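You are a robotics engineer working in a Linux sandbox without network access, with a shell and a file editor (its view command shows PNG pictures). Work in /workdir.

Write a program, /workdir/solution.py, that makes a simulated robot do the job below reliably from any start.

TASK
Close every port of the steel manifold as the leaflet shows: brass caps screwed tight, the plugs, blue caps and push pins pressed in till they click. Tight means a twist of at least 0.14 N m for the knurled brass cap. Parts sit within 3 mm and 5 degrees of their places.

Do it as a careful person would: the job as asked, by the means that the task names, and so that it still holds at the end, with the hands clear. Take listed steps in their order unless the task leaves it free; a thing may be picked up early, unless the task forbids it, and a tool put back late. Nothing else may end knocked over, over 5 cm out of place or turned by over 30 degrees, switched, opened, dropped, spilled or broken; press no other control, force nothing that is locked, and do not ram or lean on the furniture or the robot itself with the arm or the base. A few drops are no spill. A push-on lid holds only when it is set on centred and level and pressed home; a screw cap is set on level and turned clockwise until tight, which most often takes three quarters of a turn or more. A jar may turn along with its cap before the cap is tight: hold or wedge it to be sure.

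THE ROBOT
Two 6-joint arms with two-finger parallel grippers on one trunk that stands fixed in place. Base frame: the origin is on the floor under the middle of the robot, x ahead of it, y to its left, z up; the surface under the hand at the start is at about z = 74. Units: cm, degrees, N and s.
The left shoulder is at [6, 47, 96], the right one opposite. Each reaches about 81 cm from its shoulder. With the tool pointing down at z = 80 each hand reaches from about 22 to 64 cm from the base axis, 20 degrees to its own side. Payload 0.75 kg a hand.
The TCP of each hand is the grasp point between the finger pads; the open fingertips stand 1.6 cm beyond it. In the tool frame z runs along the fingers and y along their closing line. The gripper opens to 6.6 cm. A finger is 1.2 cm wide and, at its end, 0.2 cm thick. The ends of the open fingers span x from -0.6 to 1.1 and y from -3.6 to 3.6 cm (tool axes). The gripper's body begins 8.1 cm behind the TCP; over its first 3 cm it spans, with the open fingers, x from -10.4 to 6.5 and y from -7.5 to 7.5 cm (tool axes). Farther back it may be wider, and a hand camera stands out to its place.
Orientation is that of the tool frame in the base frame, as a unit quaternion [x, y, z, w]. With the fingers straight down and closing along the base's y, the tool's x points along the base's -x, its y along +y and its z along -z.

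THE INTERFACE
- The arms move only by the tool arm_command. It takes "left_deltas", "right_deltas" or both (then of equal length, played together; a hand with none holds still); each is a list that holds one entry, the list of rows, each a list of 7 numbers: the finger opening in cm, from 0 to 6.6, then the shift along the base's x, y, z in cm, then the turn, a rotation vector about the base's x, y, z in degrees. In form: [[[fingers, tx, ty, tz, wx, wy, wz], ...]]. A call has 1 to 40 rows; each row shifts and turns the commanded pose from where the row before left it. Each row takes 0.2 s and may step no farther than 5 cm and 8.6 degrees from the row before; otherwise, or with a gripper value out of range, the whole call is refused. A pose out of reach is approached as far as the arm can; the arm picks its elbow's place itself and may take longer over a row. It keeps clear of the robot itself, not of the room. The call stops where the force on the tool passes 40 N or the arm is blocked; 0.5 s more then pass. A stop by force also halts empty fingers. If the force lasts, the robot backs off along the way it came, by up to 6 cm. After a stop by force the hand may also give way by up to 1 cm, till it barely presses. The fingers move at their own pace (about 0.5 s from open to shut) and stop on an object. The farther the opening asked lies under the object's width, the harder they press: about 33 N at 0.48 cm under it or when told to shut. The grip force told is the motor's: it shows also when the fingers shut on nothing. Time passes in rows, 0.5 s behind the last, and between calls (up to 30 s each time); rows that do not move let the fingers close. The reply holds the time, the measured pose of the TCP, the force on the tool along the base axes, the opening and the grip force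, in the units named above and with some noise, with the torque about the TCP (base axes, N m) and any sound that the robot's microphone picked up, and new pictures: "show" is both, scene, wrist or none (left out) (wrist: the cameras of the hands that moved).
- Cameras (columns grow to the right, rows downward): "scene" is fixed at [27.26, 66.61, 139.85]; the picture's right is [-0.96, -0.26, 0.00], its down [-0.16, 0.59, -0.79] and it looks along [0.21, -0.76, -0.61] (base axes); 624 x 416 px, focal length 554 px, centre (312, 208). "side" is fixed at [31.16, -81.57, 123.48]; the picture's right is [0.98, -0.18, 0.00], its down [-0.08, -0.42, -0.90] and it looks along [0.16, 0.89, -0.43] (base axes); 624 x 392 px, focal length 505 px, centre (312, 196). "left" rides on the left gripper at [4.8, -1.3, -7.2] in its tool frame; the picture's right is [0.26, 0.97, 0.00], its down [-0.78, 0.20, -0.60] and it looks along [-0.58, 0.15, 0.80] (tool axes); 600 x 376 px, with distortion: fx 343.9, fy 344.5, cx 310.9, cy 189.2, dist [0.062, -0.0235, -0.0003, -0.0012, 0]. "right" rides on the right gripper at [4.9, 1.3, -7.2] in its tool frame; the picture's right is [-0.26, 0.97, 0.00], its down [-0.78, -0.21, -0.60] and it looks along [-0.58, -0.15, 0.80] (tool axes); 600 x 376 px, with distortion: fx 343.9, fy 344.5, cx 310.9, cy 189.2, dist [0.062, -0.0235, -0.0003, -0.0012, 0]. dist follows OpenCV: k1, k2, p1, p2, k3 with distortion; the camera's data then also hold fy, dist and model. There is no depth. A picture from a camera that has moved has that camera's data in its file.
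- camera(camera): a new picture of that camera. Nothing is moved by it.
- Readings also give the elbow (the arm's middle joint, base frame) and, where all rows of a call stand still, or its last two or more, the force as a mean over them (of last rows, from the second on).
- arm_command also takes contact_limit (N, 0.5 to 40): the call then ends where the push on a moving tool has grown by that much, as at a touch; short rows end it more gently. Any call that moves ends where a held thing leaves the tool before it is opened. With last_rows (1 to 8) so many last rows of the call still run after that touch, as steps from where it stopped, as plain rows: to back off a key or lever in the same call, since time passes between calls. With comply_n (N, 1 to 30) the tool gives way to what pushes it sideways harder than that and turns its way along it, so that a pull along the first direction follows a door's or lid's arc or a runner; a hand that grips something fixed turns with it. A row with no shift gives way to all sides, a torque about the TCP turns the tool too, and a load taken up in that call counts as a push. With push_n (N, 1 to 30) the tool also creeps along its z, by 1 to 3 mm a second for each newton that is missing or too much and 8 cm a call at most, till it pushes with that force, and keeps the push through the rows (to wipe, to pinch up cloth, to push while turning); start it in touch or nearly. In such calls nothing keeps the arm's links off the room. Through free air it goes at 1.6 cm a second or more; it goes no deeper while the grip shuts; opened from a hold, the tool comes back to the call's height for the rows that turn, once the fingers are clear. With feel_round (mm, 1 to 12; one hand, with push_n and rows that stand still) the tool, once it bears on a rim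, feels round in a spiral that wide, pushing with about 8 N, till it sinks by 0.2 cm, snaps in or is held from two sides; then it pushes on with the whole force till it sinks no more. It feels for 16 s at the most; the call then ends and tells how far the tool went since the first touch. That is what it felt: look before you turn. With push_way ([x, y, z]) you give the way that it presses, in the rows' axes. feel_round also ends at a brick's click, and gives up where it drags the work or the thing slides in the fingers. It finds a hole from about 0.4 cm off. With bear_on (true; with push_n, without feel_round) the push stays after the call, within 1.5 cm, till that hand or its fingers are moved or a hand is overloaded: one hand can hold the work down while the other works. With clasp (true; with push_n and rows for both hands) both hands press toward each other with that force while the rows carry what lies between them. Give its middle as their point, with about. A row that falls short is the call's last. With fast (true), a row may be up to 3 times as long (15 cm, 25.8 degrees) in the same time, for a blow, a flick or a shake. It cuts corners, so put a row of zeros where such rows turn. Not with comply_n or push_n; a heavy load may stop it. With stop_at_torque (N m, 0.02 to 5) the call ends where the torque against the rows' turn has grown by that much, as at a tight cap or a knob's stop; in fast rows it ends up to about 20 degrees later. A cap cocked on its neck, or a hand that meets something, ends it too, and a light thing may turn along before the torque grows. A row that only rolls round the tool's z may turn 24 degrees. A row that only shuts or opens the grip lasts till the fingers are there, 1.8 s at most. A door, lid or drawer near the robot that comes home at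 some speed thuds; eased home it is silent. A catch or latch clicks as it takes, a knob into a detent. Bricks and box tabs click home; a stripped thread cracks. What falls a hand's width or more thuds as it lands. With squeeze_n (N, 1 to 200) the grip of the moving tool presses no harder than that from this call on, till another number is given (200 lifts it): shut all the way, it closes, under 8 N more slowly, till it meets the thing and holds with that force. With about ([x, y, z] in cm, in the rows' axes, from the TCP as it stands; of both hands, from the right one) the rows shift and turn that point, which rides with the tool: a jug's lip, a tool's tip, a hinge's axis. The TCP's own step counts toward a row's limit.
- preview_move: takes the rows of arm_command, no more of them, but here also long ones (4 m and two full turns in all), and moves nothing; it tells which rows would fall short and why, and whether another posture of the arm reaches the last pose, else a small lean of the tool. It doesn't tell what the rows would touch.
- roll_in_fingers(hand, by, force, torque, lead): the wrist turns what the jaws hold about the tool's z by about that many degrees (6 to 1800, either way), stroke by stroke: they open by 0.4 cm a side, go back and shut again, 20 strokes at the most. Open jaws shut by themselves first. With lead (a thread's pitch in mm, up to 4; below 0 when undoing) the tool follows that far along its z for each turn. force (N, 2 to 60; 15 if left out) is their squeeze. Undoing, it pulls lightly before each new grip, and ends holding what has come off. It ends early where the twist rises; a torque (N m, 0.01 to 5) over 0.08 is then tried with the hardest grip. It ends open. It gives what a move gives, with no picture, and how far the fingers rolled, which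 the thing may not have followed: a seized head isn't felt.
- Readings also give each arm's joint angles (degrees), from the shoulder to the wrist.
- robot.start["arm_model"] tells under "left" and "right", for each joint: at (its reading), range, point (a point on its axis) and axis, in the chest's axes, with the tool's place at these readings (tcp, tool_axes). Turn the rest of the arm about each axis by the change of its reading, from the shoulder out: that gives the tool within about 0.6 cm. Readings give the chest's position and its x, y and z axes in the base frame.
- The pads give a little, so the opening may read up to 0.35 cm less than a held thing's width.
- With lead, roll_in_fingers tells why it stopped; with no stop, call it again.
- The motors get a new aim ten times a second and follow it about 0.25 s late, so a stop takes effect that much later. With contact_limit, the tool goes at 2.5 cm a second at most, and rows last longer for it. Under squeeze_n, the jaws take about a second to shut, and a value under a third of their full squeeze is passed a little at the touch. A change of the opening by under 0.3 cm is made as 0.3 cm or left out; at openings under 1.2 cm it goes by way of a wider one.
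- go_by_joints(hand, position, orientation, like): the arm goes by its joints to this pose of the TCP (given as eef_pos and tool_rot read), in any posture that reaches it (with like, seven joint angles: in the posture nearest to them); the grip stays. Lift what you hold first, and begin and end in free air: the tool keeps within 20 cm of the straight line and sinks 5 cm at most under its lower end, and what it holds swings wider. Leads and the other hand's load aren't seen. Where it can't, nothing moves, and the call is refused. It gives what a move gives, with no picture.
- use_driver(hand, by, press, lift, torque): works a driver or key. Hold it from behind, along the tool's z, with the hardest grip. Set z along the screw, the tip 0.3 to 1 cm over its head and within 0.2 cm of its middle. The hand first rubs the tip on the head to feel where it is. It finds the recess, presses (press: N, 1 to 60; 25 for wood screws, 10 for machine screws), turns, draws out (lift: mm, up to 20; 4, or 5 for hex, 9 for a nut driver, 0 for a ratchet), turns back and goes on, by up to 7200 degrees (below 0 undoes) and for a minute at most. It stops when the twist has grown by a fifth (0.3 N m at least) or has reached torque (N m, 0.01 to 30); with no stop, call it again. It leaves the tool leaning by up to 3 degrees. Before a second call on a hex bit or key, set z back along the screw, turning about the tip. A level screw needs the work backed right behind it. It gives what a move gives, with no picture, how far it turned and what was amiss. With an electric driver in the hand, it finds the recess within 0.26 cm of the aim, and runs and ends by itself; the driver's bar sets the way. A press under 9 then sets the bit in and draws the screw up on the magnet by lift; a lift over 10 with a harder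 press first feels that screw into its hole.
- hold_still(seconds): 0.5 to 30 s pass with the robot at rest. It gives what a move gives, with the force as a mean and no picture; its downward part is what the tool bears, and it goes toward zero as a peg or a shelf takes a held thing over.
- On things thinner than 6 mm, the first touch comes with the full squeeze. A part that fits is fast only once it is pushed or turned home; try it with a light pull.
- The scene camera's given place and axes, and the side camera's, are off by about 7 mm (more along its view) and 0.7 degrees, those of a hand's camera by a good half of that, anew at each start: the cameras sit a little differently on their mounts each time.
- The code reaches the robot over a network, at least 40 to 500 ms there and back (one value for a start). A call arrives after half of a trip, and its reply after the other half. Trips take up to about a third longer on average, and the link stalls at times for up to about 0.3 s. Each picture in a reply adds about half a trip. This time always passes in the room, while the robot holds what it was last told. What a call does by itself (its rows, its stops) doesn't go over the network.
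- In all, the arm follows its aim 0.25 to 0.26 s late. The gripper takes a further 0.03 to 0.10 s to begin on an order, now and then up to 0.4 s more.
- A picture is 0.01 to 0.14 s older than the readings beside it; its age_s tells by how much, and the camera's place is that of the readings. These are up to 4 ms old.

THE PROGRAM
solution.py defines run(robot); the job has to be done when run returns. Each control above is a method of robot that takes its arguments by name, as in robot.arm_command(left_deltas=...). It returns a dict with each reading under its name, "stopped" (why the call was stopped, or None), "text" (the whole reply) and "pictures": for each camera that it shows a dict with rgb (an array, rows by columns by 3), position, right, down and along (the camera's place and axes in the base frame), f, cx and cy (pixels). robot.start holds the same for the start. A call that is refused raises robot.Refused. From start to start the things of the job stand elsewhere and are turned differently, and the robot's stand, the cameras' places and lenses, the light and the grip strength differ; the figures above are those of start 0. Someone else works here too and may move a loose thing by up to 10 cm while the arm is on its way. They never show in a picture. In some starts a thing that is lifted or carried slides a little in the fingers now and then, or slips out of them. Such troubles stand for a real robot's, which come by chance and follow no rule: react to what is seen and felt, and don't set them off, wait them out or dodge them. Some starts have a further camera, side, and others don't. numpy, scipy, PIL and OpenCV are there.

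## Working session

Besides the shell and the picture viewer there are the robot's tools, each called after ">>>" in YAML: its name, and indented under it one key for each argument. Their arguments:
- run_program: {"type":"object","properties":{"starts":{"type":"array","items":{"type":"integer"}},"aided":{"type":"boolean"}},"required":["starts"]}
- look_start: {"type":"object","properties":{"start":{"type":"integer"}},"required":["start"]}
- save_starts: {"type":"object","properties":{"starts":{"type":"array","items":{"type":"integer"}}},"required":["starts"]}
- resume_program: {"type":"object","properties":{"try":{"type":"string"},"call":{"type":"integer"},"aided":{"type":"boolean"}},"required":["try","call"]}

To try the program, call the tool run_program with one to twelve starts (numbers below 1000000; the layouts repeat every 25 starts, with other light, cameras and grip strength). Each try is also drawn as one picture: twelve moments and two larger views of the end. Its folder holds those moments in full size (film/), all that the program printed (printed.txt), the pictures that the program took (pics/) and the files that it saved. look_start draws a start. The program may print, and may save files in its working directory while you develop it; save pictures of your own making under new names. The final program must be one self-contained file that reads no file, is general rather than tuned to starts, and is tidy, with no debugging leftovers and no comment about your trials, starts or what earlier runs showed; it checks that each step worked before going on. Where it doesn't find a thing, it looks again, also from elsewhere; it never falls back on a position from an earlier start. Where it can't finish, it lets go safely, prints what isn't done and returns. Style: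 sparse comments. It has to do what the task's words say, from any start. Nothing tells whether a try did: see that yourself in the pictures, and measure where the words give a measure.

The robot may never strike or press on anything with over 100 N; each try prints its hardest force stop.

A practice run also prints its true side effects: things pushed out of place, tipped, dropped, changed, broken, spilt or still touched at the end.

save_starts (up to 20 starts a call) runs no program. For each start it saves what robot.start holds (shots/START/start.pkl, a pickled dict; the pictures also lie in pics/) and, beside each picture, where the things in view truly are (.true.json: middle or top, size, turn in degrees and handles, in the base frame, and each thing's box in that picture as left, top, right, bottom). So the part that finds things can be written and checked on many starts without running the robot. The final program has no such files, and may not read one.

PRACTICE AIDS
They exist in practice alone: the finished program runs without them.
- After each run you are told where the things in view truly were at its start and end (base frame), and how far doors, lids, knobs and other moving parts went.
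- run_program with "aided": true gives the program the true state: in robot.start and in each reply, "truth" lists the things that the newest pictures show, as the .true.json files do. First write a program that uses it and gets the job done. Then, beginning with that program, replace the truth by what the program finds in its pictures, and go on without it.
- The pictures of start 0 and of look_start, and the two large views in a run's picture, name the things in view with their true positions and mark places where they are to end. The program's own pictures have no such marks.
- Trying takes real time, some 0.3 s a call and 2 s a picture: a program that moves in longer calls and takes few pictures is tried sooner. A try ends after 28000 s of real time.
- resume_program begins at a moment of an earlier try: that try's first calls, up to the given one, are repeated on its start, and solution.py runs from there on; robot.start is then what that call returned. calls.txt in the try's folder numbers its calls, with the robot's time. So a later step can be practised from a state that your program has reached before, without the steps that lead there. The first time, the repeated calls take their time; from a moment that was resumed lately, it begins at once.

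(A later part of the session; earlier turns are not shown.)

```bash
cd /workdir; cat dev/p5.py dev/hook.py; for f in tmp/sd tmp/ins tmp/cl.py tmp/lg.py tmp/rp.py tmp/pl.py; do echo "--- $f"; cat $f; done
```

```text
# ---------------------------------------------------------------- the job

# For the left arm, mirrored for the right: (place from the manifold's middle, tilt, swing).
CALIBRATION_POSES = (((-12, 8, 15), 0, 0), ((-8, 4, 13), 15, 0), ((-6, 2, 10), 15, 20), ((-3, 3, 7), 22, 0),
                     ((-4, 10, 8), 32, -10), ((-3, 3, 6), 40, -15))
# For the left arm, mirrored for the right: (place, heading, tilt).
SURVEY_POSES = (((44, 32, 100), -5, -10), ((50, 20, 99), -35, -5), ((28, 18, 100), -25, -5), ((26, 7, 100), -15, -5),
                ((26, 34, 100), -10, -5))
PARKED = (32, 40, 100)


class Job:
    def __init__(self, robot):
        self.robot = robot
        self.calibration = Calibration()
        self.arms = [Arm(robot, hand, self.calibration) for hand in HANDS]
        self.bench = Bench(self.calibration, self.arms)

    # ------------------------------------------------------------ getting about

    def travel(self, arm, p, R):
        """Takes the tool to a pose, over whatever stands in the way, with the other arm parked."""
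        for other in self.arms:
            if other is not arm:
                self.park(other)
        self.fly(arm, p, R)

    def park(self, arm):
        p = vec(*PARKED) * arm.mirror
        if norm(arm.pose()[0] - p) > 5:
            self.fly(arm, p, lean(arm.chain.way_to(p), 0))

    def fly(self, arm, p, R):
        bench, start = self.bench, arm.pose()
        obstacles = Obstacles(bench.table + 2.6, bench.slab() + bench.fittings() + bench.others())
        points = np.concatenate([gripper_points(arm.hand, round(arm.width, 1))] + (arm.held.bodies() if arm.held else []))
        for level in np.arange(min(start[0][2], p[2]), 112, 1.0):
            ends = [(vec(*t[:2], max(t[2], level)), turned) for t, turned in (start, (p, R))]
            a, b = (arm.chain.joints(*end) for end in ends)
            poses = [arm.chain.pose(q) for q in np.linspace(a, b, int(np.abs(b - a).max() / 4) + 2)]
            if all(obstacles.room(points, *pose).min() > 1.2 for pose in poses):
                break
        if ends[0][0][2] > start[0][2] + 0.2:
            arm.move(ends[0], step=1.5)
        arm.move(*poses[1:], step=4.0)
        if ends[1][0][2] > p[2] + 0.2:
            arm.move((p, R), step=1.5)

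    # ------------------------------------------------------------ looking

    def find_manifold(self):
        views = [View(picture) for picture in self.robot.start["pictures"].values()]
        _, middle, yaw, _ = search_manifold(views, vec(50, 0, 74 + THICKNESS), 19, range(-30, 31, 5), cell=0.5)
        self.calibration.x[:4] = np.r_[middle, yaw]
        for arm in self.arms:
            TAG[0] = 'calibrate'
            arm.grip(6.6)
            if not any(self.calibrate(arm, vec(*shift)) for shift in ((0, 0, 0), (-4, 4, 3), (-4, -6, 3))):
                raise Trouble(f"the {arm.hand} camera does not find the manifold")
            self.survey(arm)
        say(1, 'manifold', self.calibration.x[:4])

    def calibrate(self, arm, shift):
        """Looks at the manifold from several sides, to learn where the arm truly is."""
        calibration, seen = self.calibration, 0
        for place, tilt, swing in CALIBRATION_POSES:
            t, M = calibration.manifold()
            p = t + (place + shift) * arm.mirror
            R = lean(arm.chain.way_to(p) + swing * arm.mirror[1], tilt)
            p -= unit(p - arm.chain.shoulder) * max(arm.chain.wrist_distance(p, R) - 58, 0)
            self.travel(arm, p, R)
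            if not seen and not arm.find_mount():
                continue
            view, guesses = arm.look(), [None]
            if not seen:
                _, middle, yaw, scale = search_manifold([view], t, 9, calibration.x[3] + np.arange(-12, 13, 2),
                                                        (0.9, 0.95, 1, 1.05, 1.1))
                middle = view.t + (middle - view.t) / scale
                guesses = [np.r_[M.T @ (middle - t) + (x, y, 0), 0, 0, yaw - calibration.x[3]]
                           for x in (0, -1, 1) for y in (0, -1, 1)]
            seen += calibration.observe(arm, view.behind(self.bench.fittings()) if seen else view,
                                        (14, 10, 6, 4, 3, 2), guesses, 0.68)
        return seen >= 4

    def survey(self, arm, shift=(0, 0, 0)):
        TAG[0] = 'survey'
        arm.opening = 6.6
        for place, way, tilt in SURVEY_POSES:
            self.travel(arm, (vec(*place) + shift) * arm.mirror, lean(way * arm.mirror[1], tilt))
            self.bench.note(arm.look())

    def inspect(self, arm, part, choice=0):
        """Takes a fresh look at a loose part; gives it back if it still stands there."""
        TAG[0] = 'inspect'
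        poses = sights(arm, part.t + UP, self.bench.obstacles(part))
        if poses:
            arm.opening = 6.6
            self.travel(arm, *poses[min(choice, len(poses) - 1)])
            self.bench.note(arm.look())
        return next((new for new in self.bench.loose if new.kind is part.kind and norm(new.t - part.t) < 1.2), None)

    def watch(self, arm, port=None):
        """Looks where the held part sits in the fingers and, near a port, where the manifold is."""
        self.feel(arm)
        view, (p, R) = arm.look(), arm.pose()
        held = arm.held.carried(p, R)
        for leeway, reaches in ((1, (6, 4, 3, 2)), (2.5, (20, 12, 6, 3, 2))):
            seen, fit = fit_part(view, held, leeway * vec(0.15, 0.03, 0.15), leeway * vec(arm.askew, 4, arm.askew), reaches, R)
            if fit.share > 0.6 and fit.hits > 20:
                arm.held = seen.within(p, R)
                break
        say(1, 'held', leeway, fit.hits, fit.share, fit.x, 'at', seen.t, true(arm, seen))
        if port:
            self.calibration.observe(arm, view.behind(self.bench.fittings() + seen.bodies()), (6, 4, 3, 2))

    @staticmethod
    def feel(arm):
        if not -0.45 < arm.width - arm.held.kind.width < 0.3:
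            kind, arm.held = arm.held.kind, None
            raise Trouble(f"the {kind.name} is not in the fingers")

    # ------------------------------------------------------------ handling

    def pick(self, arm, grasp, part):
        bench, kind = self.bench, part.kind
        TAG[0] = 'pick ' + kind.name
        way = best_way(arm, grasp, part, bench.obstacles(part), kind.opening)[1]
        if way is None:
            raise Trouble(f"the {kind.name} cannot be reached")
        seen = Part(kind, part.t, rz(way))
        arm.opening = kind.opening
        self.travel(arm, *arm.above(*tool_for(grasp, seen.t, way), 5))
        for height, leeway, reaches in ((3.2, 0.5, (20, 12, 6, 3, 2)), (1.7, 0.15, (8, 5, 3, 2)), (0.7, 0.08, (5, 3, 2)),
                                        (0, 0.05, (4, 3, 2))):
            arm.sink(*tool_for(grasp, seen.t, heading(seen.R[:, 0])), [height])
            view = arm.look().behind(bench.slab() + bench.fittings() + bench.others(part))
            start = Part(kind, (*seen.t[:2], part.t[2]), seen.R)
            seen, fit = fit_part(view, start, (leeway, leeway, 0.08), (0.01, 0.01, 10 * leeway if kind.oblong else 0.01), reaches)
            say(1, 'sink', height, fit.hits, fit.share, fit.x, 'at', seen.t, true(arm, seen))
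            if fit.share < 0.5 or fit.hits < 15:
                raise Trouble(f"the {kind.name} is no longer where it was")
        del bench.loose[part]
        arm.held = seen.within(*arm.pose())
        arm.held.t[1] = grasp.t[1]
        arm.askew = 0.3 + 30 * abs(grasp.R[1, 2])
        arm.shut()
        say(1, 'gripped', arm.width, 'off', arm.held.t - grasp.t, turn_of(arm.held.R @ grasp.R.T))
        self.feel(arm)
        p, R = arm.pose()
        arm.move((p + 3 * UP, R), step=0.6)
        self.watch(arm)

    def bring(self, arm, place, way, port=None, looks=4):
        """Takes the held part down to a pose that place() gives, as the pictures correct it."""
        heights = (3.2, 2, 1, 0.4)[-looks:]
        (self.travel if looks > 1 else Arm.glide)(arm, *arm.above(*tool_for(arm.held, place(), way), heights[0] + 1.2))
        for height in heights:
            arm.sink(*tool_for(arm.held, place(), way), [height])
            self.watch(arm, port)
        arm.sink(*tool_for(arm.held, place(), way), [0])

    def let_go(self, arm):
        """Opens the fingers and lifts them off; gives the part as it was left."""
        part = arm.held.carried(*arm.pose())
        arm.grip(part.kind.release)
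        arm.held = None
        p, R = arm.pose()
        arm.move((p + 2.2 * UP, R), step=0.5)
        return part

    def set_down(self, arm, there):
        kind = there.kind
        TAG[0] = 'set down'
        way = best_way(arm, arm.held, there, self.bench.obstacles(), kind.release)[1]
        if way is None:
            raise Trouble(f"the {kind.name} cannot be set down")
        self.bring(arm, lambda: there.t, way)
        arm.move(tool_for(arm.held, there.t - 0.1 * UP, way), still=2)
        self.let_go(arm)
        self.bench.loose[Part(kind, there.t, rz(way))] = 0.0

    def gap(self, arm, port):
        """How far the held part is from its seat."""
        return arm.held.carried(*arm.pose()).t - self.bench.seat(port).t

    def lower(self, arm, port, way, offset, height):
        """Lowers the held part toward a height over its seat, till it meets resistance."""
        seat = self.bench.seat(port).t + offset
        for level in np.linspace(port.depth, height, int((port.depth - height) / 0.35) + 2)[1:]:
            arm.move(tool_for(arm.held, seat + level * UP, way), still=2)
            say(1, 'lower', level, self.gap(arm, port), arm.sounds)
            if self.gap(arm, port)[2] > level + 0.3:
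                break

    def press(self, arm, port, way, offset, forces):
        """Presses ever harder, till the part clicks."""
        p, R = tool_for(arm.held, self.bench.seat(port).t + offset, way)
        for force in forces:
            if "snap" not in arm.sounds:
                arm.follow([(vec(*p[:2], arm.pose()[0][2] - 0.05), R)], load=-force * UP, still=3)
                say(1, 'press', force, self.gap(arm, port), arm.sounds, arm.stopped)
                if arm.stopped:
                    break

    def push_in(self, arm, port, way):
        """Feels for the hole round the aim and presses the part home."""
        trial = 5 if port.kind is PIN else 8
        for ahead, aside in ((0, 0), (0.25, 0), (-0.25, 0), (0, 0.2), (0, -0.2), (0.5, 0), (-0.5, 0)):
            offset = rz(way) @ vec(ahead, aside, 0)
            self.bring(arm, lambda: self.bench.seat(port).t + offset + port.depth * UP, way, port, 1 if ahead or aside else 4)
            say(1, 'entry', self.gap(arm, port))
            arm.sounds = ""
            self.lower(arm, port, way, offset, 0.0)
            self.press(arm, port, way, offset, range(2, trial + 1, 3))
            if self.gap(arm, port)[2] < port.depth - 0.4:
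                self.press(arm, port, way, 0 * offset, range(trial + 3, 27, 3))
                return "snap" in arm.sounds
            say(0, 'missed', port.name, self.gap(arm, port))
            arm.ease(1.5)
            self.watch(arm)
        raise Trouble(f"the {port.kind.name} finds no hole")

    def screw(self, arm, port, way):
        """Turns the cap home in strokes that swing the leaning tool round its axis."""
        seat, grasp, height, hard = self.bench.seat(port).t, arm.held, 0.6, 0
        for stroke in range(22):
            if stroke:
                arm.grip(BRASS.release + 0.2)
                arm.move(*[tool_for(grasp, seat + (height + lift) * UP, way + SWING * share)
                           for share, lift in ((-1, 0.5), (-0.5, 0.8), (0, 1), (0.5, 1), (1.1, 1))])
                arm.sink(*tool_for(grasp, seat + height * UP, way + SWING), (0.4, 0))
                arm.shut()
                self.feel(arm)
            angles = np.arange(5, 2 * SWING + 1, 5)
            arm.follow([tool_for(grasp, seat + max(height - angle / 1800, 0) * UP, way + SWING - angle) for angle in angles],
                       still=2, stop_at_torque=0.3)
            twist = -arm.torque @ arm.pose()[1][:, 2]
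            hard = hard + 1 if twist > 0.17 or arm.stopped else 0
            height = max(height - 2 * SWING / 1800, 0)
            say(1, 'stroke', stroke, twist, self.gap(arm, port), arm.force, arm.stopped)
            if hard >= 2 and stroke >= 10:
                return True
        return False

    def fit_into(self, arm, port):
        bench, kind = self.bench, port.kind
        TAG[0] = 'fit ' + port.name
        swing = SWING * (kind is BRASS)
        way = best_way(arm, arm.held, bench.seat(port), bench.obstacles(None, port), kind.release, swing)[1]
        if way is None:
            raise Trouble(f"the {kind.name} is held too awkwardly")
        if kind in (BRASS, COVER):
            self.bring(arm, lambda: bench.seat(port).t + port.depth * UP, way + swing, port)
            say(1, 'entry', self.gap(arm, port))
            arm.sounds = ""
            self.lower(arm, port, way + swing, np.zeros(3), 0.55 if kind is BRASS else 0.0)
        if kind is BRASS:
            home = self.screw(arm, port, way)
        elif kind is COVER:
            self.press(arm, port, way, np.zeros(3), (2, 4))
            home = True
        else:
            home = self.push_in(arm, port, way)
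        arm.ease(0.05)
        say(1, 'home', home, self.gap(arm, port))
        self.let_go(arm)
        view = arm.look()
        seen, fit = fit_part(view.behind(bench.slab() + bench.fittings(port)), bench.seat(port), (0.05, 0.05, 0.3), (1, 1, 1), (12, 6, 3, 2))
        say(0, port.name, home, fit.hits, fit.share, fit.x[:3], true(arm, seen))
        bench.closed.append(port)

    def close(self, port):
        for attempt in range(8):
            plan = self.bench.plan(port)
            if plan is None:
                say(0, 'no plan', port.name, [(p.kind.name, p.t) for p in self.bench.loose if p.kind is port.kind])
                for arm in self.arms:
                    self.survey(arm)
                continue
            cost, arm, grasp, part, there = plan
            say(1, 'PLAN', port.name, cost, arm.hand, np.degrees(np.arccos(-grasp.R[2, 2])), part.t, there and there.t)
            try:
                part = self.inspect(arm, part)
                if part is None:
                    continue
                self.pick(arm, grasp, part)
                if there:
                    self.set_down(arm, there)
                else:
                    return self.fit_into(arm, port)
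            except Trouble as trouble:
                say(0, 'TROUBLE', port.name, trouble)
                if arm.held and arm.width > port.kind.width - 0.45:
                    raise
                arm.held = None
                p = arm.pose()[0]
                arm.move((p + 4 * UP, arm.pose()[1]))
                arm.grip(6.6)
                self.inspect(arm, Part(port.kind, (*p[:2], self.bench.table)))
                say(0, 'after', true(arm, Part(port.kind, p)), 'tool', p)
        raise Trouble("no more tries")


def main(robot):
    job = Job(robot)
    job.find_manifold()
    say(1, [(p.kind.name, p.t, round(s, 2)) for p, s in job.bench.loose.items()])
    for step in STEPS:
        for port in sorted(step, key=lambda port: abs(job.bench.seat(port).t[1]) * (port.kind is PIN)):
            job.close(port)
    for arm in job.arms:
        job.park(arm)


# ---- dev only
import pickle, traceback, time
np.set_printoptions(precision=2, suppress=True, linewidth=200)
LOG = []
TAG = ['']
NOTES = []
class Spy:
    def __init__(s, robot):
        s._r = robot; s.start = robot.start; s.Refused = robot.Refused
    def __getattr__(s, name):
        def call(**kw):
            r = getattr(s._r, name)(**kw)
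            k = dict(r)
            if k.get('pictures'):
                k['pictures'] = {c: dict(p, rgb=cv2.imencode('.png', p['rgb'])[1]) for c, p in k['pictures'].items()}
            LOG.append((name, TAG[0], kw, k, None)); return r
        return call
SAID = []
def say(level, *a):
    line = f'[{len(LOG)}] ' + ' '.join(str(np.round(x, 2)) if isinstance(x, (float, np.floating)) else str(x) for x in a)
    SAID.append(line)
    if level == 0: print(line)
NAMES = {BRASS: 'knurled brass cap', BLUE: 'thread cap', RED: 'large port plug', YELLOW: 'small port plug', PIN: 'push pin', COVER: 'valve face cover', HOLDER: 'push pin holder'}
def true(arm, part):
    T = arm.reply.get('truth') or []
    if isinstance(T, dict): T = T.get('things', [])
    T = [t for t in T if t['name'] == NAMES[part.kind]]
    if not T: return ''
    mt, M = arm.calibration.manifold(); true_t = vec(55.7, 1 if mt[1] > -4 else -9, 78.5)
    mine = lambda t: mt + M @ (vec(*t['centre']) - true_t)
    t = min(T, key=lambda t: norm(mine(t) - part.t))
    d = mine(t) - part.t - part.R @ vec(0, 0, part.kind.height / 2 - (part.kind is PIN) * .94)
    return f"TRUE-me {d} z{t['foot_top_z']} yaw {t['yaw']} tilt {t['tilt']}"

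def run(robot):
    t0 = time.process_time()
    try: main(Spy(robot))
    except Exception: traceback.print_exc(file=__import__('sys').stdout)
    finally:
        pickle.dump((dict(robot.start), LOG, NOTES), open('log.pkl', 'wb'))
        open('said.txt', 'w').write('\n'.join(SAID) + '\n')
        print('calls', len(LOG), 'cpu', round(time.process_time() - t0))
try: SOURCE = open(__file__).read()
except Exception: SOURCE = ''
--- tmp/sd
#!/bin/bash
# tmp/sd RUN[_start] lo hi [grep]
r=${1%%_*}; s=${1#*_}; [ "$s" = "$1" ] && s='*'
awk -v lo=$2 -v hi=$3 '{n=substr($1,2)+0; if(n>=lo&&n<=hi)print}' /workdir/runs/$(printf %03d $r)_start$s/said.txt | grep -E "${4:-.}" | sed -E 's/ +/ /g; s/\[ /[/g; s/ \]/]/g; s/; the commanded.*//' | cut -c1-${W:-190}
--- tmp/ins
#!/bin/bash
tmp/sd $1 ${2:-0} ${3:-9999} 'PLAN|entry|lower|press|home|stroke [01] |missed' | sed -E 's/^\[([0-9]+)\] PLAN ([^0-9]*[12]?) [0-9.]+ (left|right) ([0-9]+).*/\n\1 \2 \3\4/; s/^\[[0-9]+\] //; s/stroke ([01]) ([-0-9.]+) (\[[^]]*\]).*/s\1 \3/; s/ None//; s/lower /l/; s/press /p/; s/heard: //; s/entry //;s/ $//; s/0\././g' | tr '\n' '|' | sed 's/||/\n/g; s/|/ /g' | grep -E "${4:-home}"; echo
--- tmp/cl.py
import sys; sys.path.insert(0,'/workdir/tmp')
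from lg import *
st,L,N=load(sys.argv[1])
for i in range(int(sys.argv[2]),min(int(sys.argv[3]),len(L))+1):
    n,tag,k,r,_=L[i-1];h=[x for x in k if 'deltas' in x]
    h=h[0][:-7] if h else 'left'
    print(i,tag,h,'t',r['t'],'rows',len(k[h+'_deltas'][0]) if h+'_deltas' in k else n,'p',r[h+'_eef_pos'],'w',r[h+'_grip_width'],r[h+'_gripper_force'],'F',r[h+'_wrist_force'],r.get('heard') or '',r.get('stopped') or '')
--- tmp/lg.py
import pickle,cv2,numpy as np,sys,glob
def rundir(n):
    n,*s=str(n).split('_'); return sorted(glob.glob(f'/workdir/runs/{int(n):03d}_start'+(s[0] if s else '*')))[0]
def load(n):
    st,L,N=pickle.load(open(rundir(n)+'/log.pkl','rb'))
    return st,L,N
def picture(L,i,cam=None):
    P=L[i-1][3]['pictures']; cam=cam or [c for c in P if c in('left','right')][0]
    p=dict(P[cam]); p['rgb']=cv2.imdecode(p['rgb'],1); p['cam']=cam
    return p
def sheet(ims,cols,out,scale=1):
    h=max(i.shape[0] for i in ims);w=max(i.shape[1] for i in ims)
    rows=(len(ims)+cols-1)//cols
    S=np.zeros((rows*h,cols*w,3),np.uint8)
    for k,i in enumerate(ims):
        S[k//cols*h:k//cols*h+i.shape[0],k%cols*w:k%cols*w+i.shape[1]]=i
    if scale!=1:S=cv2.resize(S,None,fx=scale,fy=scale,interpolation=cv2.INTER_AREA if scale<1 else cv2.INTER_CUBIC)
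    cv2.imwrite(out,S)
def pic(L,i,cam=None,rot=True):
    p=picture(L,i,cam)
    im=np.ascontiguousarray(p['rgb'][:,:,::-1])
    if rot and p['cam'] in('left','right'): im=np.ascontiguousarray(im[::-1,::-1])
    cv2.putText(im,f'{i} {L[i-1][1]}',(4,16),0,.55,(0,0,255),2); return im
def withpics(L,a=1,b=10**9):
    return [i+1 for i,l in enumerate(L) if l[3].get('pictures') and a<=i+1<=b]
if __name__=='__main__':
    st,L,N=load(sys.argv[1])
    ims=[]
    for a in sys.argv[4:]:
        if '-' in a:
            lo,hi=map(int,a.split('-')); ims+=[pic(L,i,list(L[i-1][3]['pictures'])[0]) for i in withpics(L,lo,hi)]
        else:
            i,*c=a.split(':'); ims.append(pic(L,int(i),*c))
    sheet(ims,int(sys.argv[2]),'/workdir/tmp/a.png',float(sys.argv[3]))
--- tmp/rp.py
"""python3 tmp/rp.py RUN [from to cols scale]: replays solution.py on a log and draws the fits made between two calls."""
import sys; sys.path.insert(0,'/workdir/tmp')
from lg import *
import lg,os
st,L,N=load(sys.argv[1])
lo,hi=(int(sys.argv[2]),int(sys.argv[3])) if len(sys.argv)>3 else (0,-1)
G={'__name__':'sol'};exec(compile(open(os.environ.get('SOL','/workdir/solution.py')).read(),'solution.py','exec'),G)
class End(BaseException):pass
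class Fake:
    class Refused(Exception):pass
    def __init__(s):s.start=st;s.i=0
    def __getattr__(s,name):
        def call(**kw):
            if s.i>=len(L) or 0<hi<=s.i:raise End
            n,tag,k,r,_=L[s.i];s.i+=1
            if n!=name or set(k)!=set(kw):print('DIVERGED at',s.i,n,name,set(k)^set(kw));raise End
            r=dict(r)
            if r.get('pictures'):r['pictures']={c:dict(p,rgb=cv2.imdecode(p['rgb'],1)) for c,p in r['pictures'].items()}
            return r
        return call
F=Fake();ims=[]
Fit=G['Fit'];init=Fit.__init__
def spy(self,view,image,outline,place,cov,reaches,start=None,*a,**k):
    init(self,view,image,outline,place,cov,reaches,start,*a,**k)
    if lo<=F.i<=hi:
        im=cv2.resize(view.rgb.astype(np.uint8)[:,:,::-1],None,fx=2,fy=2,interpolation=cv2.INTER_CUBIC);U=[]
        for x,col in((np.zeros(len(self.x)) if start is None else start,(255,128,0)),(self.x,(255,0,255))):
            P=outline(x)[0];t,R=place(x);P=t+P@R.T
            for u,s in zip(view.pixels(P),view.sees(P)):
                if s:cv2.circle(im,tuple(np.rint(u*2+.5).astype(int).tolist()),1+(x is self.x),col,-1);U.append(u)
        if os.environ.get('CROP') and U:
            c=(np.mean(U,0)*2).astype(int);r=int(os.environ['CROP']);im=np.pad(im,((r,r),(r,r),(0,0)))[c[1]:c[1]+2*r,c[0]:c[0]+2*r]
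        im=np.ascontiguousarray(im[::-1,::-1]);cv2.putText(im,f'{F.i} h{self.hits} s{self.share:.2f}',(4,30),0,1,(0,0,255),2);ims.append(im)
Fit.__init__=spy
try:G['main'](G['Spy'](F))
except End:pass
except Exception:
    import traceback;traceback.print_exc()
if ims:sheet(ims[-int(os.environ.get('LAST',24)):],int(sys.argv[4]),'/workdir/tmp/a.png',float(sys.argv[5]))
--- tmp/pl.py
import sys,time; sys.path.insert(0,'/workdir/tmp')
from lg import *
import json
def say(*a):pass
for f in('p1','p2','p3','p4'):exec(open(f'/workdir/dev/{f}.py').read())
src=open('/workdir/tmp/sv.py').read();exec(src[src.index('np.set_print'):src.index('def views')])
class R0:pass
def bench(s):
    r=R0();r.start=pickle.load(open(f'/workdir/shots/{s}/start.pkl','rb'));r.start.setdefault('text','')
    man,parts=truth(s);cal=Calibration();cal.x[:3]=man
    b=Bench(cal,[Arm(r,h,cal) for h in HANDS]);b.loose={p:1 for p in parts}
    for p in parts:
        if p.kind is HOLDER:
            P=[q for q in parts if q.kind is PIN];p.R=rz(heading(P[0].t-P[1].t))
    return b
def tilt(h):return np.degrees(np.arccos(-h.R[2,2]))
def desc(b,arm,held,part,obs,op,sw=0):
    c,w=best_way(arm,held,part,obs,op,sw);p,R=tool_for(held,part.t,w);q=arm.chain.joints(p,R)
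    room=obs.room(gripper_points(arm.hand,round(op,1)),p,R)
    return f'({part.t[0]:.0f},{part.t[1]:.0f}) c{c:.1f} w{wrap(w-arm.chain.way_to(part.t)):.0f} d{arm.chain.wrist_distance(p,R):.1f} q{q[1]:.1f},{q[3]:.0f},{q[4]:.0f} r{room.min():.2f}'
if __name__=='__main__':
  verbose=os.environ.get('V') if 'os' in dir() else __import__('os').environ.get('V')
  for s in map(int,sys.argv[1:]):
    b=bench(s);t0=time.time();line=[]
    for step in STEPS:
      for port in sorted(step,key=lambda p:abs(b.seat(p).t[1])*(p.kind is PIN)):
        for k in range(3):
            plan=b.plan(port)
            if plan is None:line.append(f'{port.name}:NONE');break
            c,arm,held,part,there=plan;kind=part.kind
            if verbose:print(s,port.name,arm.hand,f'c{c:.1f} tilt{tilt(held):.0f}',desc(b,arm,held,part,b.obstacles(part),kind.opening),'->',
                desc(b,arm,held,there,b.obstacles(part),kind.width+1) if there else desc(b,arm,held,b.seat(port),b.obstacles(part,port),kind.width+1,SWING*(kind is BRASS)))
            line.append(f'{port.name[:2]}{">" if there else ":"}{arm.hand[0]}{tilt(held):.0f}'+(f'r{np.degrees(held.R[1,2]):.0f}' if abs(held.R[1,2])>.01 else '')+(f'[{c:.0f}]' if c>9 else ''))
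            del b.loose[part]
            if there is None:break
            b.loose[there]=1
        b.closed.append(port)
    print(s,' '.join(line),f'{time.time()-t0:.0f}s')
```

View /workdir/start0/pics/000_scene.png

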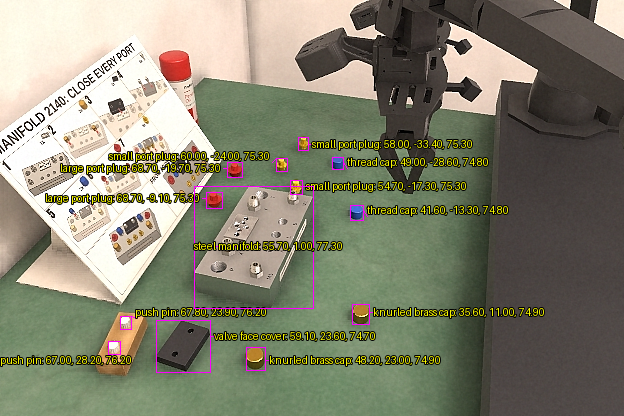

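```bash
cd /workdir; nproc; time (seq 0 24 | xargs -P 8 -n 1 python3 tmp/pl.py | sort -n); cat tmp/sv.py | head -40
```

```text
2
0 M1:l8 M2>l8 M2:r12 va:l41r7[12] ri:l40 le:l36 X:l40 Y:r32 P>r32 P:l24 T>r50r18[17] T:r24 A:r36 L:r28 B:r24 56s
1 M1:l8 M2>l8 M2:r16 va:l41r7[12] ri:l44 le:l44 X:l36 Y:r32 P>r20 P:l24 T:r48 A:r36 L:r28 B:r24 47s
2 M1:l8 M2>l8 M2:r12 va:l41r7[12] ri:l40 le:l32 X>r12 X:l28 Y:r32 P>r16 P:l24 T:r36 A:r36 L:r28 B:r40 76s
3 M1:l8 M2:r28 va:l41r7[12] ri:l40 le:l32 X:l32 Y:r32 P>r20 P:l24 T:r32 A:r36 L:r28 B:r24 33s
4 M1:l8 M2>l8 M2:r16 va:l41r7[12] ri:l40 le:l32 X>r8 X:l28 Y:r32 P>r24 P:l24 T:r32 A:l36 L:r28 B:r20 77s
5 M1:l8 M2>l8 M2:r16 va:l41r7[12] ri:l40 le:l40 X:l36 Y:r32 P>r16 P:l24 T:r32 A:r36 L:r28 B:r24 48s
6 M1:l8 M2>l8 M2:r16 va:l41r7[12] ri:l40 le:l32 X:l32 Y:r32 P>r28 P:l24 T:r32 A:r36 L:r28 B:r24 49s
7 M1:l8 M2>l8 M2:r16 va:l41r7[12] ri:l40 le:l36 X>r12 X:l28 Y:r32 P>r24 P:l24 T:r32 A:l28 L:r28 B:r20 76s
8 M1:l12 M2>l8 M2:r12 va:l41r7[12] ri:l40 le:l36 X:l44 Y:r32 P>r20 P:l24 T:r40 A:r36 L:r28 B:r24 46s
9 M1:l8 M2>l8 M2:r16 va:l41r7[13] ri:l40 le:l32 X:l36 Y:r32 P>r20 P:l24 T:r48 A:r36 L:r28 B:r20 61s
10 M1:l32 M2>l8 M2:r8 va>l16[13] va:r36 le:l52[10] right pin hole:NONE X:r36 Y:r16 P>r16 P:l36 T:r28 A:r20 L:r20 B:r36 64s
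11 M1:l8 M2>l8 M2:r16 va:l41r7[12] ri:l40 le:l32 X:l36 Y:r28 P>r44 P:l24 T:NONE A:l36 L:r28 B:r24 49s
12 M1:l8 M2>l8 M2:r12 va:l41r7[12] ri:l40 le:l36 X:l40 Y:r32 P>r16 P:l24 T:r32 A:r36 L:r28 B:r20 48s
13 M1:l8 M2>l8 M2:r12 va:l41r7[12] ri:l40 le:l36 X:l44 Y:r32 P>r16 P:l24 T:r32 A:r36 L:r28 B:r24 48s
14 M1:l12 M2>l8 M2:r16 va:l41r7[12] ri:l40 le:l36 X:l32 Y:r32 P>r20 P:l24 T:r28 A:r36 L:r28 B:r24 49s
15 M1:l12 M2>l8 M2:r16 va:l41r7[12] ri:l40 le:l36 X>r8 X:l28 Y:r32 P>r24 P:l24 T:r36 A:l36 L:r28 B:r24 76s
16 M1:l8 M2:r32 va:l41r7[13] ri:l40 le:l32 X>r8 X:l28 Y:r32 P>r28 P:l24 T:r36 A:r36 L:r28 B:r24 86s
17 M1:l8 M2>l8 M2:r12 va:l41r7[12] ri:l40 le:l32 X:l40 Y:r32 P>r24 P:l24 T:r28 A:r36 L:r28 B:r24 48s
18 M1:l8 M2>l8 M2:r12 va:l41r7[12] ri:l40 le:l36 X>r8 X:l28 Y:r32 P>r28 P:l24 T>r45r10[14] T:r24 A:r36 L:r28 B:r36 71s
19 M1:l8 M2:r32 va:l41r7[12] ri:l40 le:l36 X:l48 Y:r32 P>r24 P:l24 T:r40 A:r36 L:r28 B:r24 57s
20 M1:l8 M2>l8 M2:r12 va:l41r7[13] ri:l40 le:l36 X:l40 Y:r32 P>r24 P:l24 T:r28 A:r36 L:r28 B:r24 59s
21 M1:l8 M2>l8 M2:r16 va:l41r7[12] ri:l40 le:l32 X:l36 Y:r28 P>r24 P:l24 T:r36 A:r36 L:r28 B:r20 45s
22 M1:l12 M2>l8 M2:r12 va:l41r7[12] ri:l40 le:l32 X:l44 Y:r32 P>r28 P:l24 T:r40 A:r36 L:r28 B:r24 45s
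23 M1:l8 M2>l8 M2:r12 va:l41r7[12] ri:l40 le:l32 X:l48 Y:r32 P>r20 P:l24 T:r28 A:r36 L:r28 B:r24 34s
24 M1:l8 M2>l8 M2:r12 va:l41r7[13] ri:l40 le:l36 X:l32 Y:r32 P>r28 P:l24 T:r32 A:r36 L:r28 B:r24 28s
import sys; sys.path.insert(0,'/workdir/tmp')
from lg import *
import json
exec(open('/workdir/dev/p1.py').read());exec(open('/workdir/dev/p2.py').read())
np.set_printoptions(precision=2,suppress=True,linewidth=200)
KN={'knurled brass cap':BRASS,'thread cap':BLUE,'large port plug':RED,'small port plug':YELLOW,'push pin':PIN,'valve face cover':COVER,'push pin holder':HOLDER}
def truth(s):
    th={}
    for f in glob.glob(f'/workdir/shots/{s%25}/pics/*.true.json'):
        for t in json.load(open(f))['things']: th[(t['name'],tuple(t['centre']))]=t
    man=[vec(*t['centre'][:2],78.5) for t in th.values() if t['name']=='steel manifold'][0]
    parts=[Part(KN[t['name']],(*t['centre'][:2],76.6 if t['name']=='push pin' else 74),rz(t['yaw'])) for t in th.values() if t['name'] in KN]
    if not any(p.kind is HOLDER for p in parts):
        P=[p for p in parts if p.kind is PIN];parts.append(Part(HOLDER,(P[0].t+P[1].t)/2-2.6*UP,P[0].R))
    return man,parts
def views(s,run=9):
    st,L,N=load(f'{run}_{s}');man,parts=truth(s)
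    for hand,i,t,R,(mt,mR),pose,w,mount in N:
        v=View(picture(L,i));v.t,v.R=man+mR.T@(t-mt),mR.T@R
        f=[(h-mount[0])@mount[1] for h in finger_hulls(w)];v.hidden=v.silhouette(f,4)
        for h in f:v.screen(h)
        yield i,v,man,parts
if __name__=='__main__':
  for s in(1,4,5,10,11,18):
    acc={}
    for i,v,man,parts in views(s):
        hsv=cv2.cvtColor(v.rgb/255,cv2.COLOR_RGB2HSV);hsv[...,0]=wrap(hsv[...,0]-120)+120
        box=v.silhouette([v.local(man+corners((-6.25,6.25),(-12,12),(-4.5,2)))])
        g=greenness(v.rgb);mat=(g>.1)&~v.hidden
        hsv[...,2]/=np.median(hsv[...,2][mat])
        acc.setdefault('mat',[]).append(hsv[mat][::50]);acc.setdefault('finger',[]).append(hsv[cv2.erode(v.hidden.astype(np.uint8),np.ones((25,25)))>0][::50])
        for p in parts:
            if not v.sees(v.local(p.t[None])).all():continue
            m=cv2.erode(v.silhouette([v.local(b) for b in p.bodies()]).astype(np.uint8),np.ones((7,7)))>0
            acc.setdefault(p.kind.name,[]).append(hsv[m&~v.hidden&~box])
    for k,a in sorted(acc.items()):
        a=np.concatenate(a);q=np.percentile(a,[8,50,92],axis=0)
        if len(a):print(s,f'{k:12s}','h',q[:,0].round(0),'s',q[:,1],'v',q[:,2])
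real	3m8.131s
user	4m51.517s
sys	1m14.819s
```

```bash
cd /workdir; tmp/sd 18_1 0 9999 'PLAN|TROUBLE|no plan|^\[[0-9]+\] (M1|M2|valve|left|right|X|Y|P|T|A|L|B) |sink 3.2' | head -70
```

```text
[50] PLAN M1 2.43 left 8.0 [45.05 22.23 73.95] None
[56] sink 3.2 79 0.86 [-0.18 0.03 0.11 -0. 0. 0.] at [44.5 21.72 74.11] TRUE-me [-0.04 -0.01 -0.12] z[74.0, 75.8] yaw -107.0 tilt 0
[169] M1 True 78 0.87 [0.03 0.02 0.12] TRUE-me [-0.03 -0.02 -0.13] z[79.3, 81.1] yaw -67.0 tilt 0
[169] PLAN M2 7.9 left 8.0 [46.66 14.91 74.] [37. 0. 74.04]
[175] sink 3.2 73 0.79 [-0.16 0.04 0.13 -0. -0. -0.] at [46.51 14.94 74.16] TRUE-me [0.04 -0. -0.14] z[74.0, 75.8] yaw -109.0 tilt 0
[199] PLAN M2 2.94 right 16.0 [37. 0. 74.04] None
[206] sink 3.2 58 0.62 [-0.12 -0.07 0.09 0. -0. -0.] at [37.01 -0.03 74.13] TRUE-me [0.11 -0.04 -0.1] z[74.0, 75.8] yaw -128.0 tilt 0
[326] M2 True 74 0.77 [-0.08 -0.01 0.12] TRUE-me [0.08 0.01 -0.13] z[79.3, 81.1] yaw 170.0 tilt 0
[326] no plan valve face []
[349] PLAN valve face 11.79 left 40.51 [51.17 23.47 74.05] None
[355] sink 3.2 0 0.0 [-0.02 -0.07 0. -0. -0. -0.19] at [51.16 23.33 74.05] TRUE-me [7.26 2.88 -0.] z[74.0, 75.4] yaw -100.0 tilt 0
[355] TROUBLE valve face the cover is no longer where it was
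[359] PLAN valve face 11.86 left 40.51 [58.53 26.29 74.05] None
[364] sink 3.2 90 0.93 [-0.08 -0.08 -0.08 0. -0. 0.71] at [58.44 26.21 73.97] TRUE-me [-0.02 -0.01 0.08] z[74.0, 75.4] yaw -100.0 tilt 0
[394] valve face True 82 0.81 [0.02 -0.08 0.] TRUE-me [-0.02 -0.02 -0.] z[78.5, 79.9] yaw -90.0 tilt 0
[394] PLAN right pin hole 5.86 left 44.0 [67.51 13.25 76.65] None
[400] sink 3.2 24 0.71 [0.07 -0.07 0.08 -0. -0. -0.] at [67.36 13.01 76.73] TRUE-me [0.12 -0.01 -0.1] z[74.7, 77.7] yaw -92.0 tilt 0
[430] right pin hole True 39 0.85 [-0.05 0.05 0.14] TRUE-me [0.04 -0.05 -0.06] z[78.0, 81.1] yaw -114.0 tilt 1
[430] PLAN left pin hole 9.0 left 44.0 [67.29 8.69 76.65] None
[436] sink 3.2 10 0.23 [0.57 -0.97 0.08 -0. -0. -0.] at [68.29 7.98 76.73] TRUE-me [-0.94 0.63 -0.1] z[74.7, 77.7] yaw -92.0 tilt 0
[436] TROUBLE left pin hole the push pin is no longer where it was
[440] PLAN left pin hole 8.87 left 48.0 [67.61 8.87 76.65] None
[445] sink 3.2 17 0.36 [-0.14 -0.45 0.29 0. -0. 0.] at [67.53 8.48 76.93] TRUE-me [-0.18 0.13 -0.31] z[74.7, 77.7] yaw -92.0 tilt 0
[445] TROUBLE left pin hole the push pin is no longer where it was
[449] PLAN left pin hole 8.87 left 48.0 [67.6 8.86 76.65] None
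[454] sink 3.2 12 0.32 [0.45 -0.95 0.09 -0. -0. 0.] at [68.08 7.96 76.74] TRUE-me [-0.73 0.66 -0.11] z[74.7, 77.7] yaw -92.0 tilt 0
[454] TROUBLE left pin hole the push pin is no longer where it was
[458] PLAN left pin hole 8.85 left 48.0 [67.58 8.87 76.65] None
[463] sink 3.2 11 0.26 [0.25 -0.82 0.12 0. -0. -0.] at [67.93 8.12 76.76] TRUE-me [-0.58 0.49 -0.14] z[74.7, 77.7] yaw -92.0 tilt 0
[463] TROUBLE left pin hole the push pin is no longer where it was
[467] PLAN left pin hole 8.88 left 48.0 [67.63 8.88 76.65] None
[472] sink 3.2 14 0.35 [0.4 -0.87 0.11 0. -0. -0.] at [67.98 8.09 76.76] TRUE-me [-0.63 0.52 -0.13] z[74.7, 77.7] yaw -92.0 tilt 0
[472] TROUBLE left pin hole the push pin is no longer where it was
[476] PLAN left pin hole 8.8 left 48.0 [67.57 8.92 76.65] None
[481] sink 3.2 14 0.3 [-0.13 -0.36 0.26 0. -0. -0.] at [67.46 8.53 76.91] TRUE-me [-0.11 0.09 -0.28] z[74.7, 77.7] yaw -92.0 tilt 0
[481] TROUBLE left pin hole the push pin is no longer where it was
[485] PLAN left pin hole 8.85 left 48.0 [67.58 8.87 76.65] None
[490] sink 3.2 12 0.31 [0.33 -0.89 0.11 0. -0. -0.] at [68. 8.05 76.76] TRUE-me [-0.65 0.56 -0.13] z[74.7, 77.7] yaw -92.0 tilt 0
[490] TROUBLE left pin hole the push pin is no longer where it was
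[494] PLAN left pin hole 8.85 left 48.0 [67.63 8.9 76.65] None
[499] sink 3.2 13 0.32 [0.38 -0.81 0.09 0. -0. -0.] at [68. 8.09 76.73] TRUE-me [-0.65 0.53 -0.11] z[74.7, 77.7] yaw -92.0 tilt 0
[499] TROUBLE left pin hole the push pin is no longer where it was
```

```bash
cd /workdir; dev/mk p1.py p2.py p3.py p4.py p5.py; CROP=130 LAST=16 python3 tmp/rp.py 18_1 398 446 4 1 | tail -3
```

```text
[436] TROUBLE left pin hole the push pin is no longer where it was
[440] after TRUE-me [-0.27 -1.49 -5.34] z[74.7, 77.7] yaw -92.0 tilt 0 tool [67.62 10.1  81.96]
[445] TROUBLE left pin hole the push pin is no longer where it was
```

View /workdir/tmp/a.png

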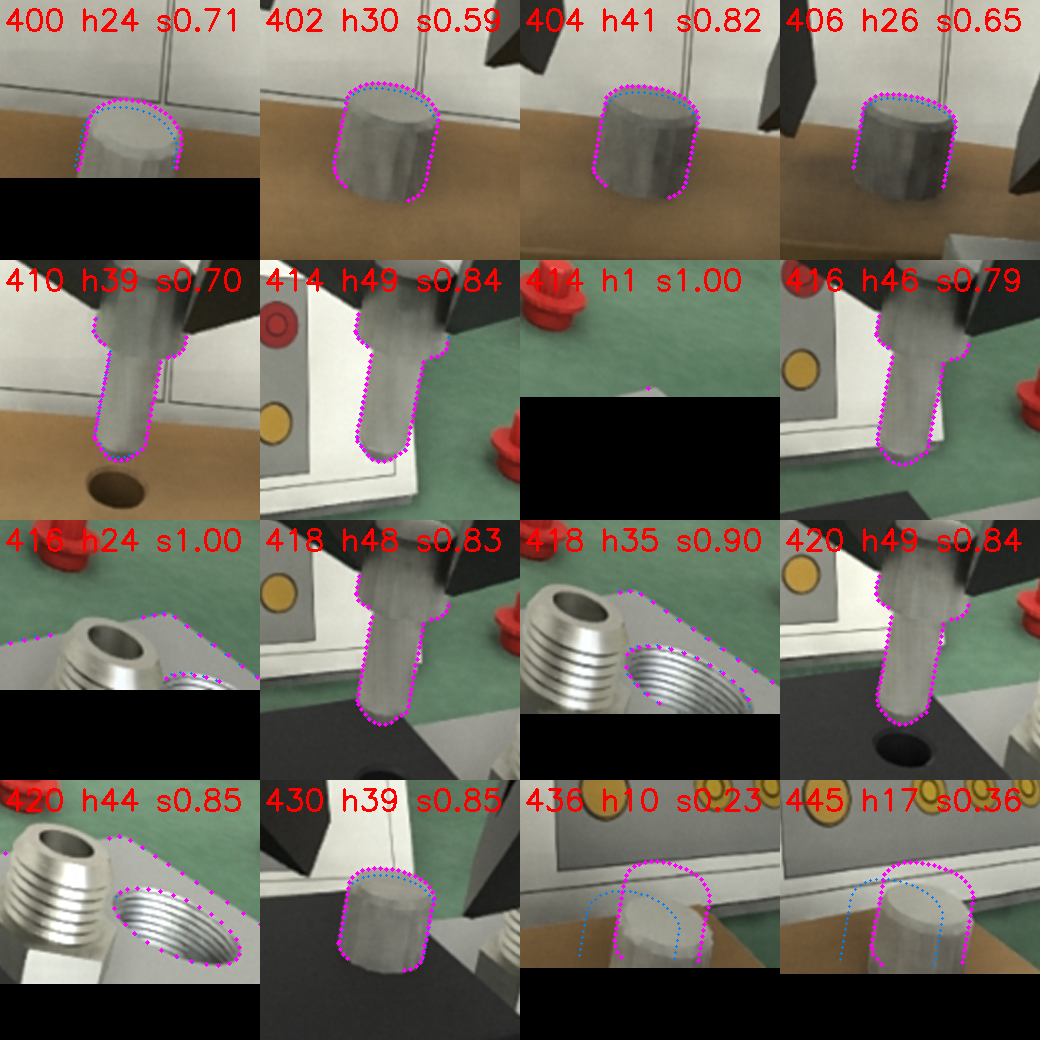

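```bash
cd /workdir; for r in 18_1 18_2 18_4 18_5 17; do echo == $r; W=110 tmp/sd $r 0 340 'entry|lower|stroke ([0-4]|1[1-9]) |home' | sed -E 's/^\[[0-9]+\] //' | sed -E 's/stroke ([0-9]+) ([-0-9.]+) (\[[^]]*\]).*/s\1 \2 \3/; s/0\././g' | tr '\n' ' ' | sed 's/entry/\nentry/g'; echo; done
```

```text
== 18_1

entry [-.08 -.09 1.11] lower .88 [-.1 -. .77]  lower .55 [-.09 . .78]  s0 .13 [.04 .01 .66] s1 .13 [-.04 .28 -.06] s2 .09 [. -.02 .4] s3 .12 [.08 -.27 .71] s4 .09 [.01 -.02 -.05] s11 .43 [. -.12 -.03] s12 .37 [.02 -.06 -.02] home True [.02 -.07 -.03] 
entry [.07 .11 1.27] lower .88 [.03 .02 1.17]  lower .55 [.02 .03 1.04]  s0 .12 [.03 .01 .82] s1 .1 [.17 -.03 .47] s2 .01 [.01 -.03 .32] s3 .01 [.01 -.01 .29] s4 .02 [.07 -.01 .3] s11 .04 [-.07 -. -.04] s12 .36 [. -.03 -.24] s13 .32 [.12 -.03 -.07] home True [.1 -.04 -.07] 
== 18_2

entry [.2 .07 1.39] lower .88 [-.1 -.04 .78]  lower .55 [-.09 -.04 .77]  s0 .12 [-.03 .02 .69] s1 .08 [.01 -.07 .41] s2 .07 [.03 -.18 .45] s3 .11 [.02 -.2 .53] s4 .11 [-.03 -.1 .42] s11 .22 [-. -.24 -.04] s12 .13 [-.04 .04 -.12] s13 .24 [-.02 .02 .05] s14 .17 [-. -.2 .04] home True [-.02 -.2 .04] 
entry [-.02 .02 1.12] lower .88 [.05 .07 1.04]  lower .55 [.08 .07 1.03]  s0 .09 [.64 -.09 1.22] 
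== 18_4

entry [-.02 -. 1.19] lower .88 [-.07 .03 .76]  lower .55 [-.06 . .75]  s0 .12 [-.04 -.01 .66] s1 .12 [.01 -.14 .64] s2 .09 [.02 -.15 .52] s3 .07 [-.03 -.11 .42] s4 .06 [-.07 .14 .02] s11 .23 [-.04 -.05 .19] s12 .3 [-.02 -.14 -.02] home True [-.03 -.14 -.01] 
entry [-.09 .08 1.23] lower .88 [-.03 -.08 .74]  lower .55 [-.04 -.08 .73]  s0 .08 [-. -.03 .67] s1 .04 [.04 -.03 .52] s2 .05 [.01 -.02 .37] s3 .01 [-.06 -.01 .27] s4 .03 [.12 -.07 .32] s11 .18 [.01 -.04 -.13] s12 .25 [.02 -.05 -.03] home True [.04 -.05 -.03] 
== 18_5

entry [-.09 .04 1.09] lower .88 [-.1 -.01 .79]  lower .55 [-.08 -.01 .77]  s0 .11 [-.07 -.01 .7] s1 .13 [-.03 -.11 .52] s2 .11 [-.02 -.18 .5] s3 .16 [-.02 -.15 .51] s4 .09 [-.03 -.11 .3] s11 .25 [-.01 -.25 .04] s12 .31 [-.03 -.13 -.09] home True [-.04 -.13 -.09] 
entry [.03 -.03 1.19] lower .88 [.02 .03 1.14]  lower .55 [.01 .13 1.06]  s0 .09 [.1 .02 .64] s1 .06 [-.15 .01 .16] s2 .05 [.03 -. .43] s3 .07 [-.04 -.01 .35] s4 .06 [-.14 -.01 .25] s11 .22 [-.01 .01 -.07] s12 .27 [-.12 . -.] home True [-.12 -.01 .01] 
== 17

entry [.19 -.09 1.31] lower .88 [-.1 -.01 .95] [.72 -.21 1.85]  lower .55 [-.09 -.03 .78] [-15.49 12.55 2.79]  s0 .03 [.02 -.14 .68] s1 .03 [.02 -.01 .31] s2 .08 [.02 -.09 .35] s3 .11 [-.01 -.13 .28] s4 .03 [-.03 .08 .15] s11 .24 [.02 -.15 -.14] s12 -.04 [-.12 1.03 -.12] s13 -.15 [-.25 2.44 -.95] s14 .23 [.02 .08 .08] home True [.02 .08 .08] 
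entry [-.1 -.11 .98] lower .88 [-.04 -.07 .91] [-7.73 -5.83 .84]  lower .55 [-.02 -.06 .7] [4.55 3.49 9.69]  s0 .12 [-.09 -.03 .65] s1 .08 [-.09 -.01 .5] s2 .07 [.01 -.03 .41] s3 .1 [-.02 -.02 .32] s4 .06 [.1 -.03 .31] s11 .25 [.1 -.03 -.04] s12 .21 [.17 -.04 -.06] home True [.17 -.04 -.06] 
```

```bash
cd /workdir; CROP=150 LAST=40 python3 tmp/rp.py 18_1 200 232 4 1 | tail -3; tmp/sd 18_1 200 232
```

```text
[169] M1 True 78 0.87 [0.03 0.02 0.12] TRUE-me [-0.03 -0.02 -0.13] z[79.3, 81.1] yaw -67.0 tilt 0
[206] sink 3.2 58 0.62 [-0.12 -0.07 0.09 0. -0. -0.] at [37.01 -0.03 74.13] TRUE-me [0.11 -0.04 -0.1] z[74.0, 75.8] yaw -128.0 tilt 0
[208] sink 1.7 68 0.7 [0. -0.02 0.1 -0. -0. 0.] at [37.01 -0.05 74.14] TRUE-me [0.11 -0.02 -0.11] z[74.0, 75.8] yaw -128.0 tilt 0
[210] sink 0.7 59 0.58 [0. -0.02 0.1 0. -0. 0.] at [37.02 -0.07 74.14] TRUE-me [0.1 0. -0.11] z[74.0, 75.8] yaw -128.0 tilt 0
[212] sink 0 65 0.61 [-0.01 0.01 0.1 0. -0. 0.] at [37.01 -0.06 74.14] TRUE-me [0.11 -0.01 -0.11] z[74.0, 75.8] yaw -128.0 tilt 0
[214] gripped 2.39 off [0.03 0. -0.05] [-0.18 -0.02 0.28]
[216] held 1 63 0.75 [0. 0.02 -0.01 0.02 -0.97 -0.01] at [37.15 0.28 77.44] TRUE-me [0.07 -0.02 -0.12] z[77.3, 79.1] yaw -128.0 tilt 1
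[220] held 1 61 0.73 [-0.02 0. 0.02 0.05 0.94 -0.01] at [53. -7.26 83.65] TRUE-me [0.07 0.11 -0.12] z[83.4, 85.4] yaw -99.0 tilt 5
[220] manifold fit 153 0.86 [0.02 0.02 -0.02 -0.06 0.02 0.01]
[222] held 1 62 0.74 [0. 0. -0. 0.03 -0.21 -0.] at [53.04 -7.45 82.59] TRUE-me [0.01 0.1 -0.06] z[82.4, 84.3] yaw -99.0 tilt 3
[222] manifold fit 132 0.76 [0.01 0.01 -0.02 -0. 0.09 0.]
[224] held 1 59 0.7 [0.01 0. -0.01 0.08 -1.01 -0.03] at [53.23 -7.98 81.5] TRUE-me [0.02 0.16 -0.16] z[81.3, 83.2] yaw -99.0 tilt 2
[224] manifold fit 148 0.83 [0.01 -0.01 0.02 0.08 -0.02 -0.01]
[226] held 1 61 0.73 [0. -0. -0. 0.08 0.29 -0.03] at [53.32 -8.01 80.99] TRUE-me [0.12 0.07 -0.15] z[80.8, 82.6] yaw -100.0 tilt 1
[226] manifold fit 148 0.84 [-0.02 0.02 -0. 0.04 -0.02 0.03]
[227] entry [0.07 0.11 1.27]
[228] lower 0.88 [0.03 0.02 1.17] 
[229] lower 0.55 [0.02 0.03 1.04] 
[230] stroke 0 0.12 [0.03 0.01 0.82] [-16.2 -15.66 9.15] None
```

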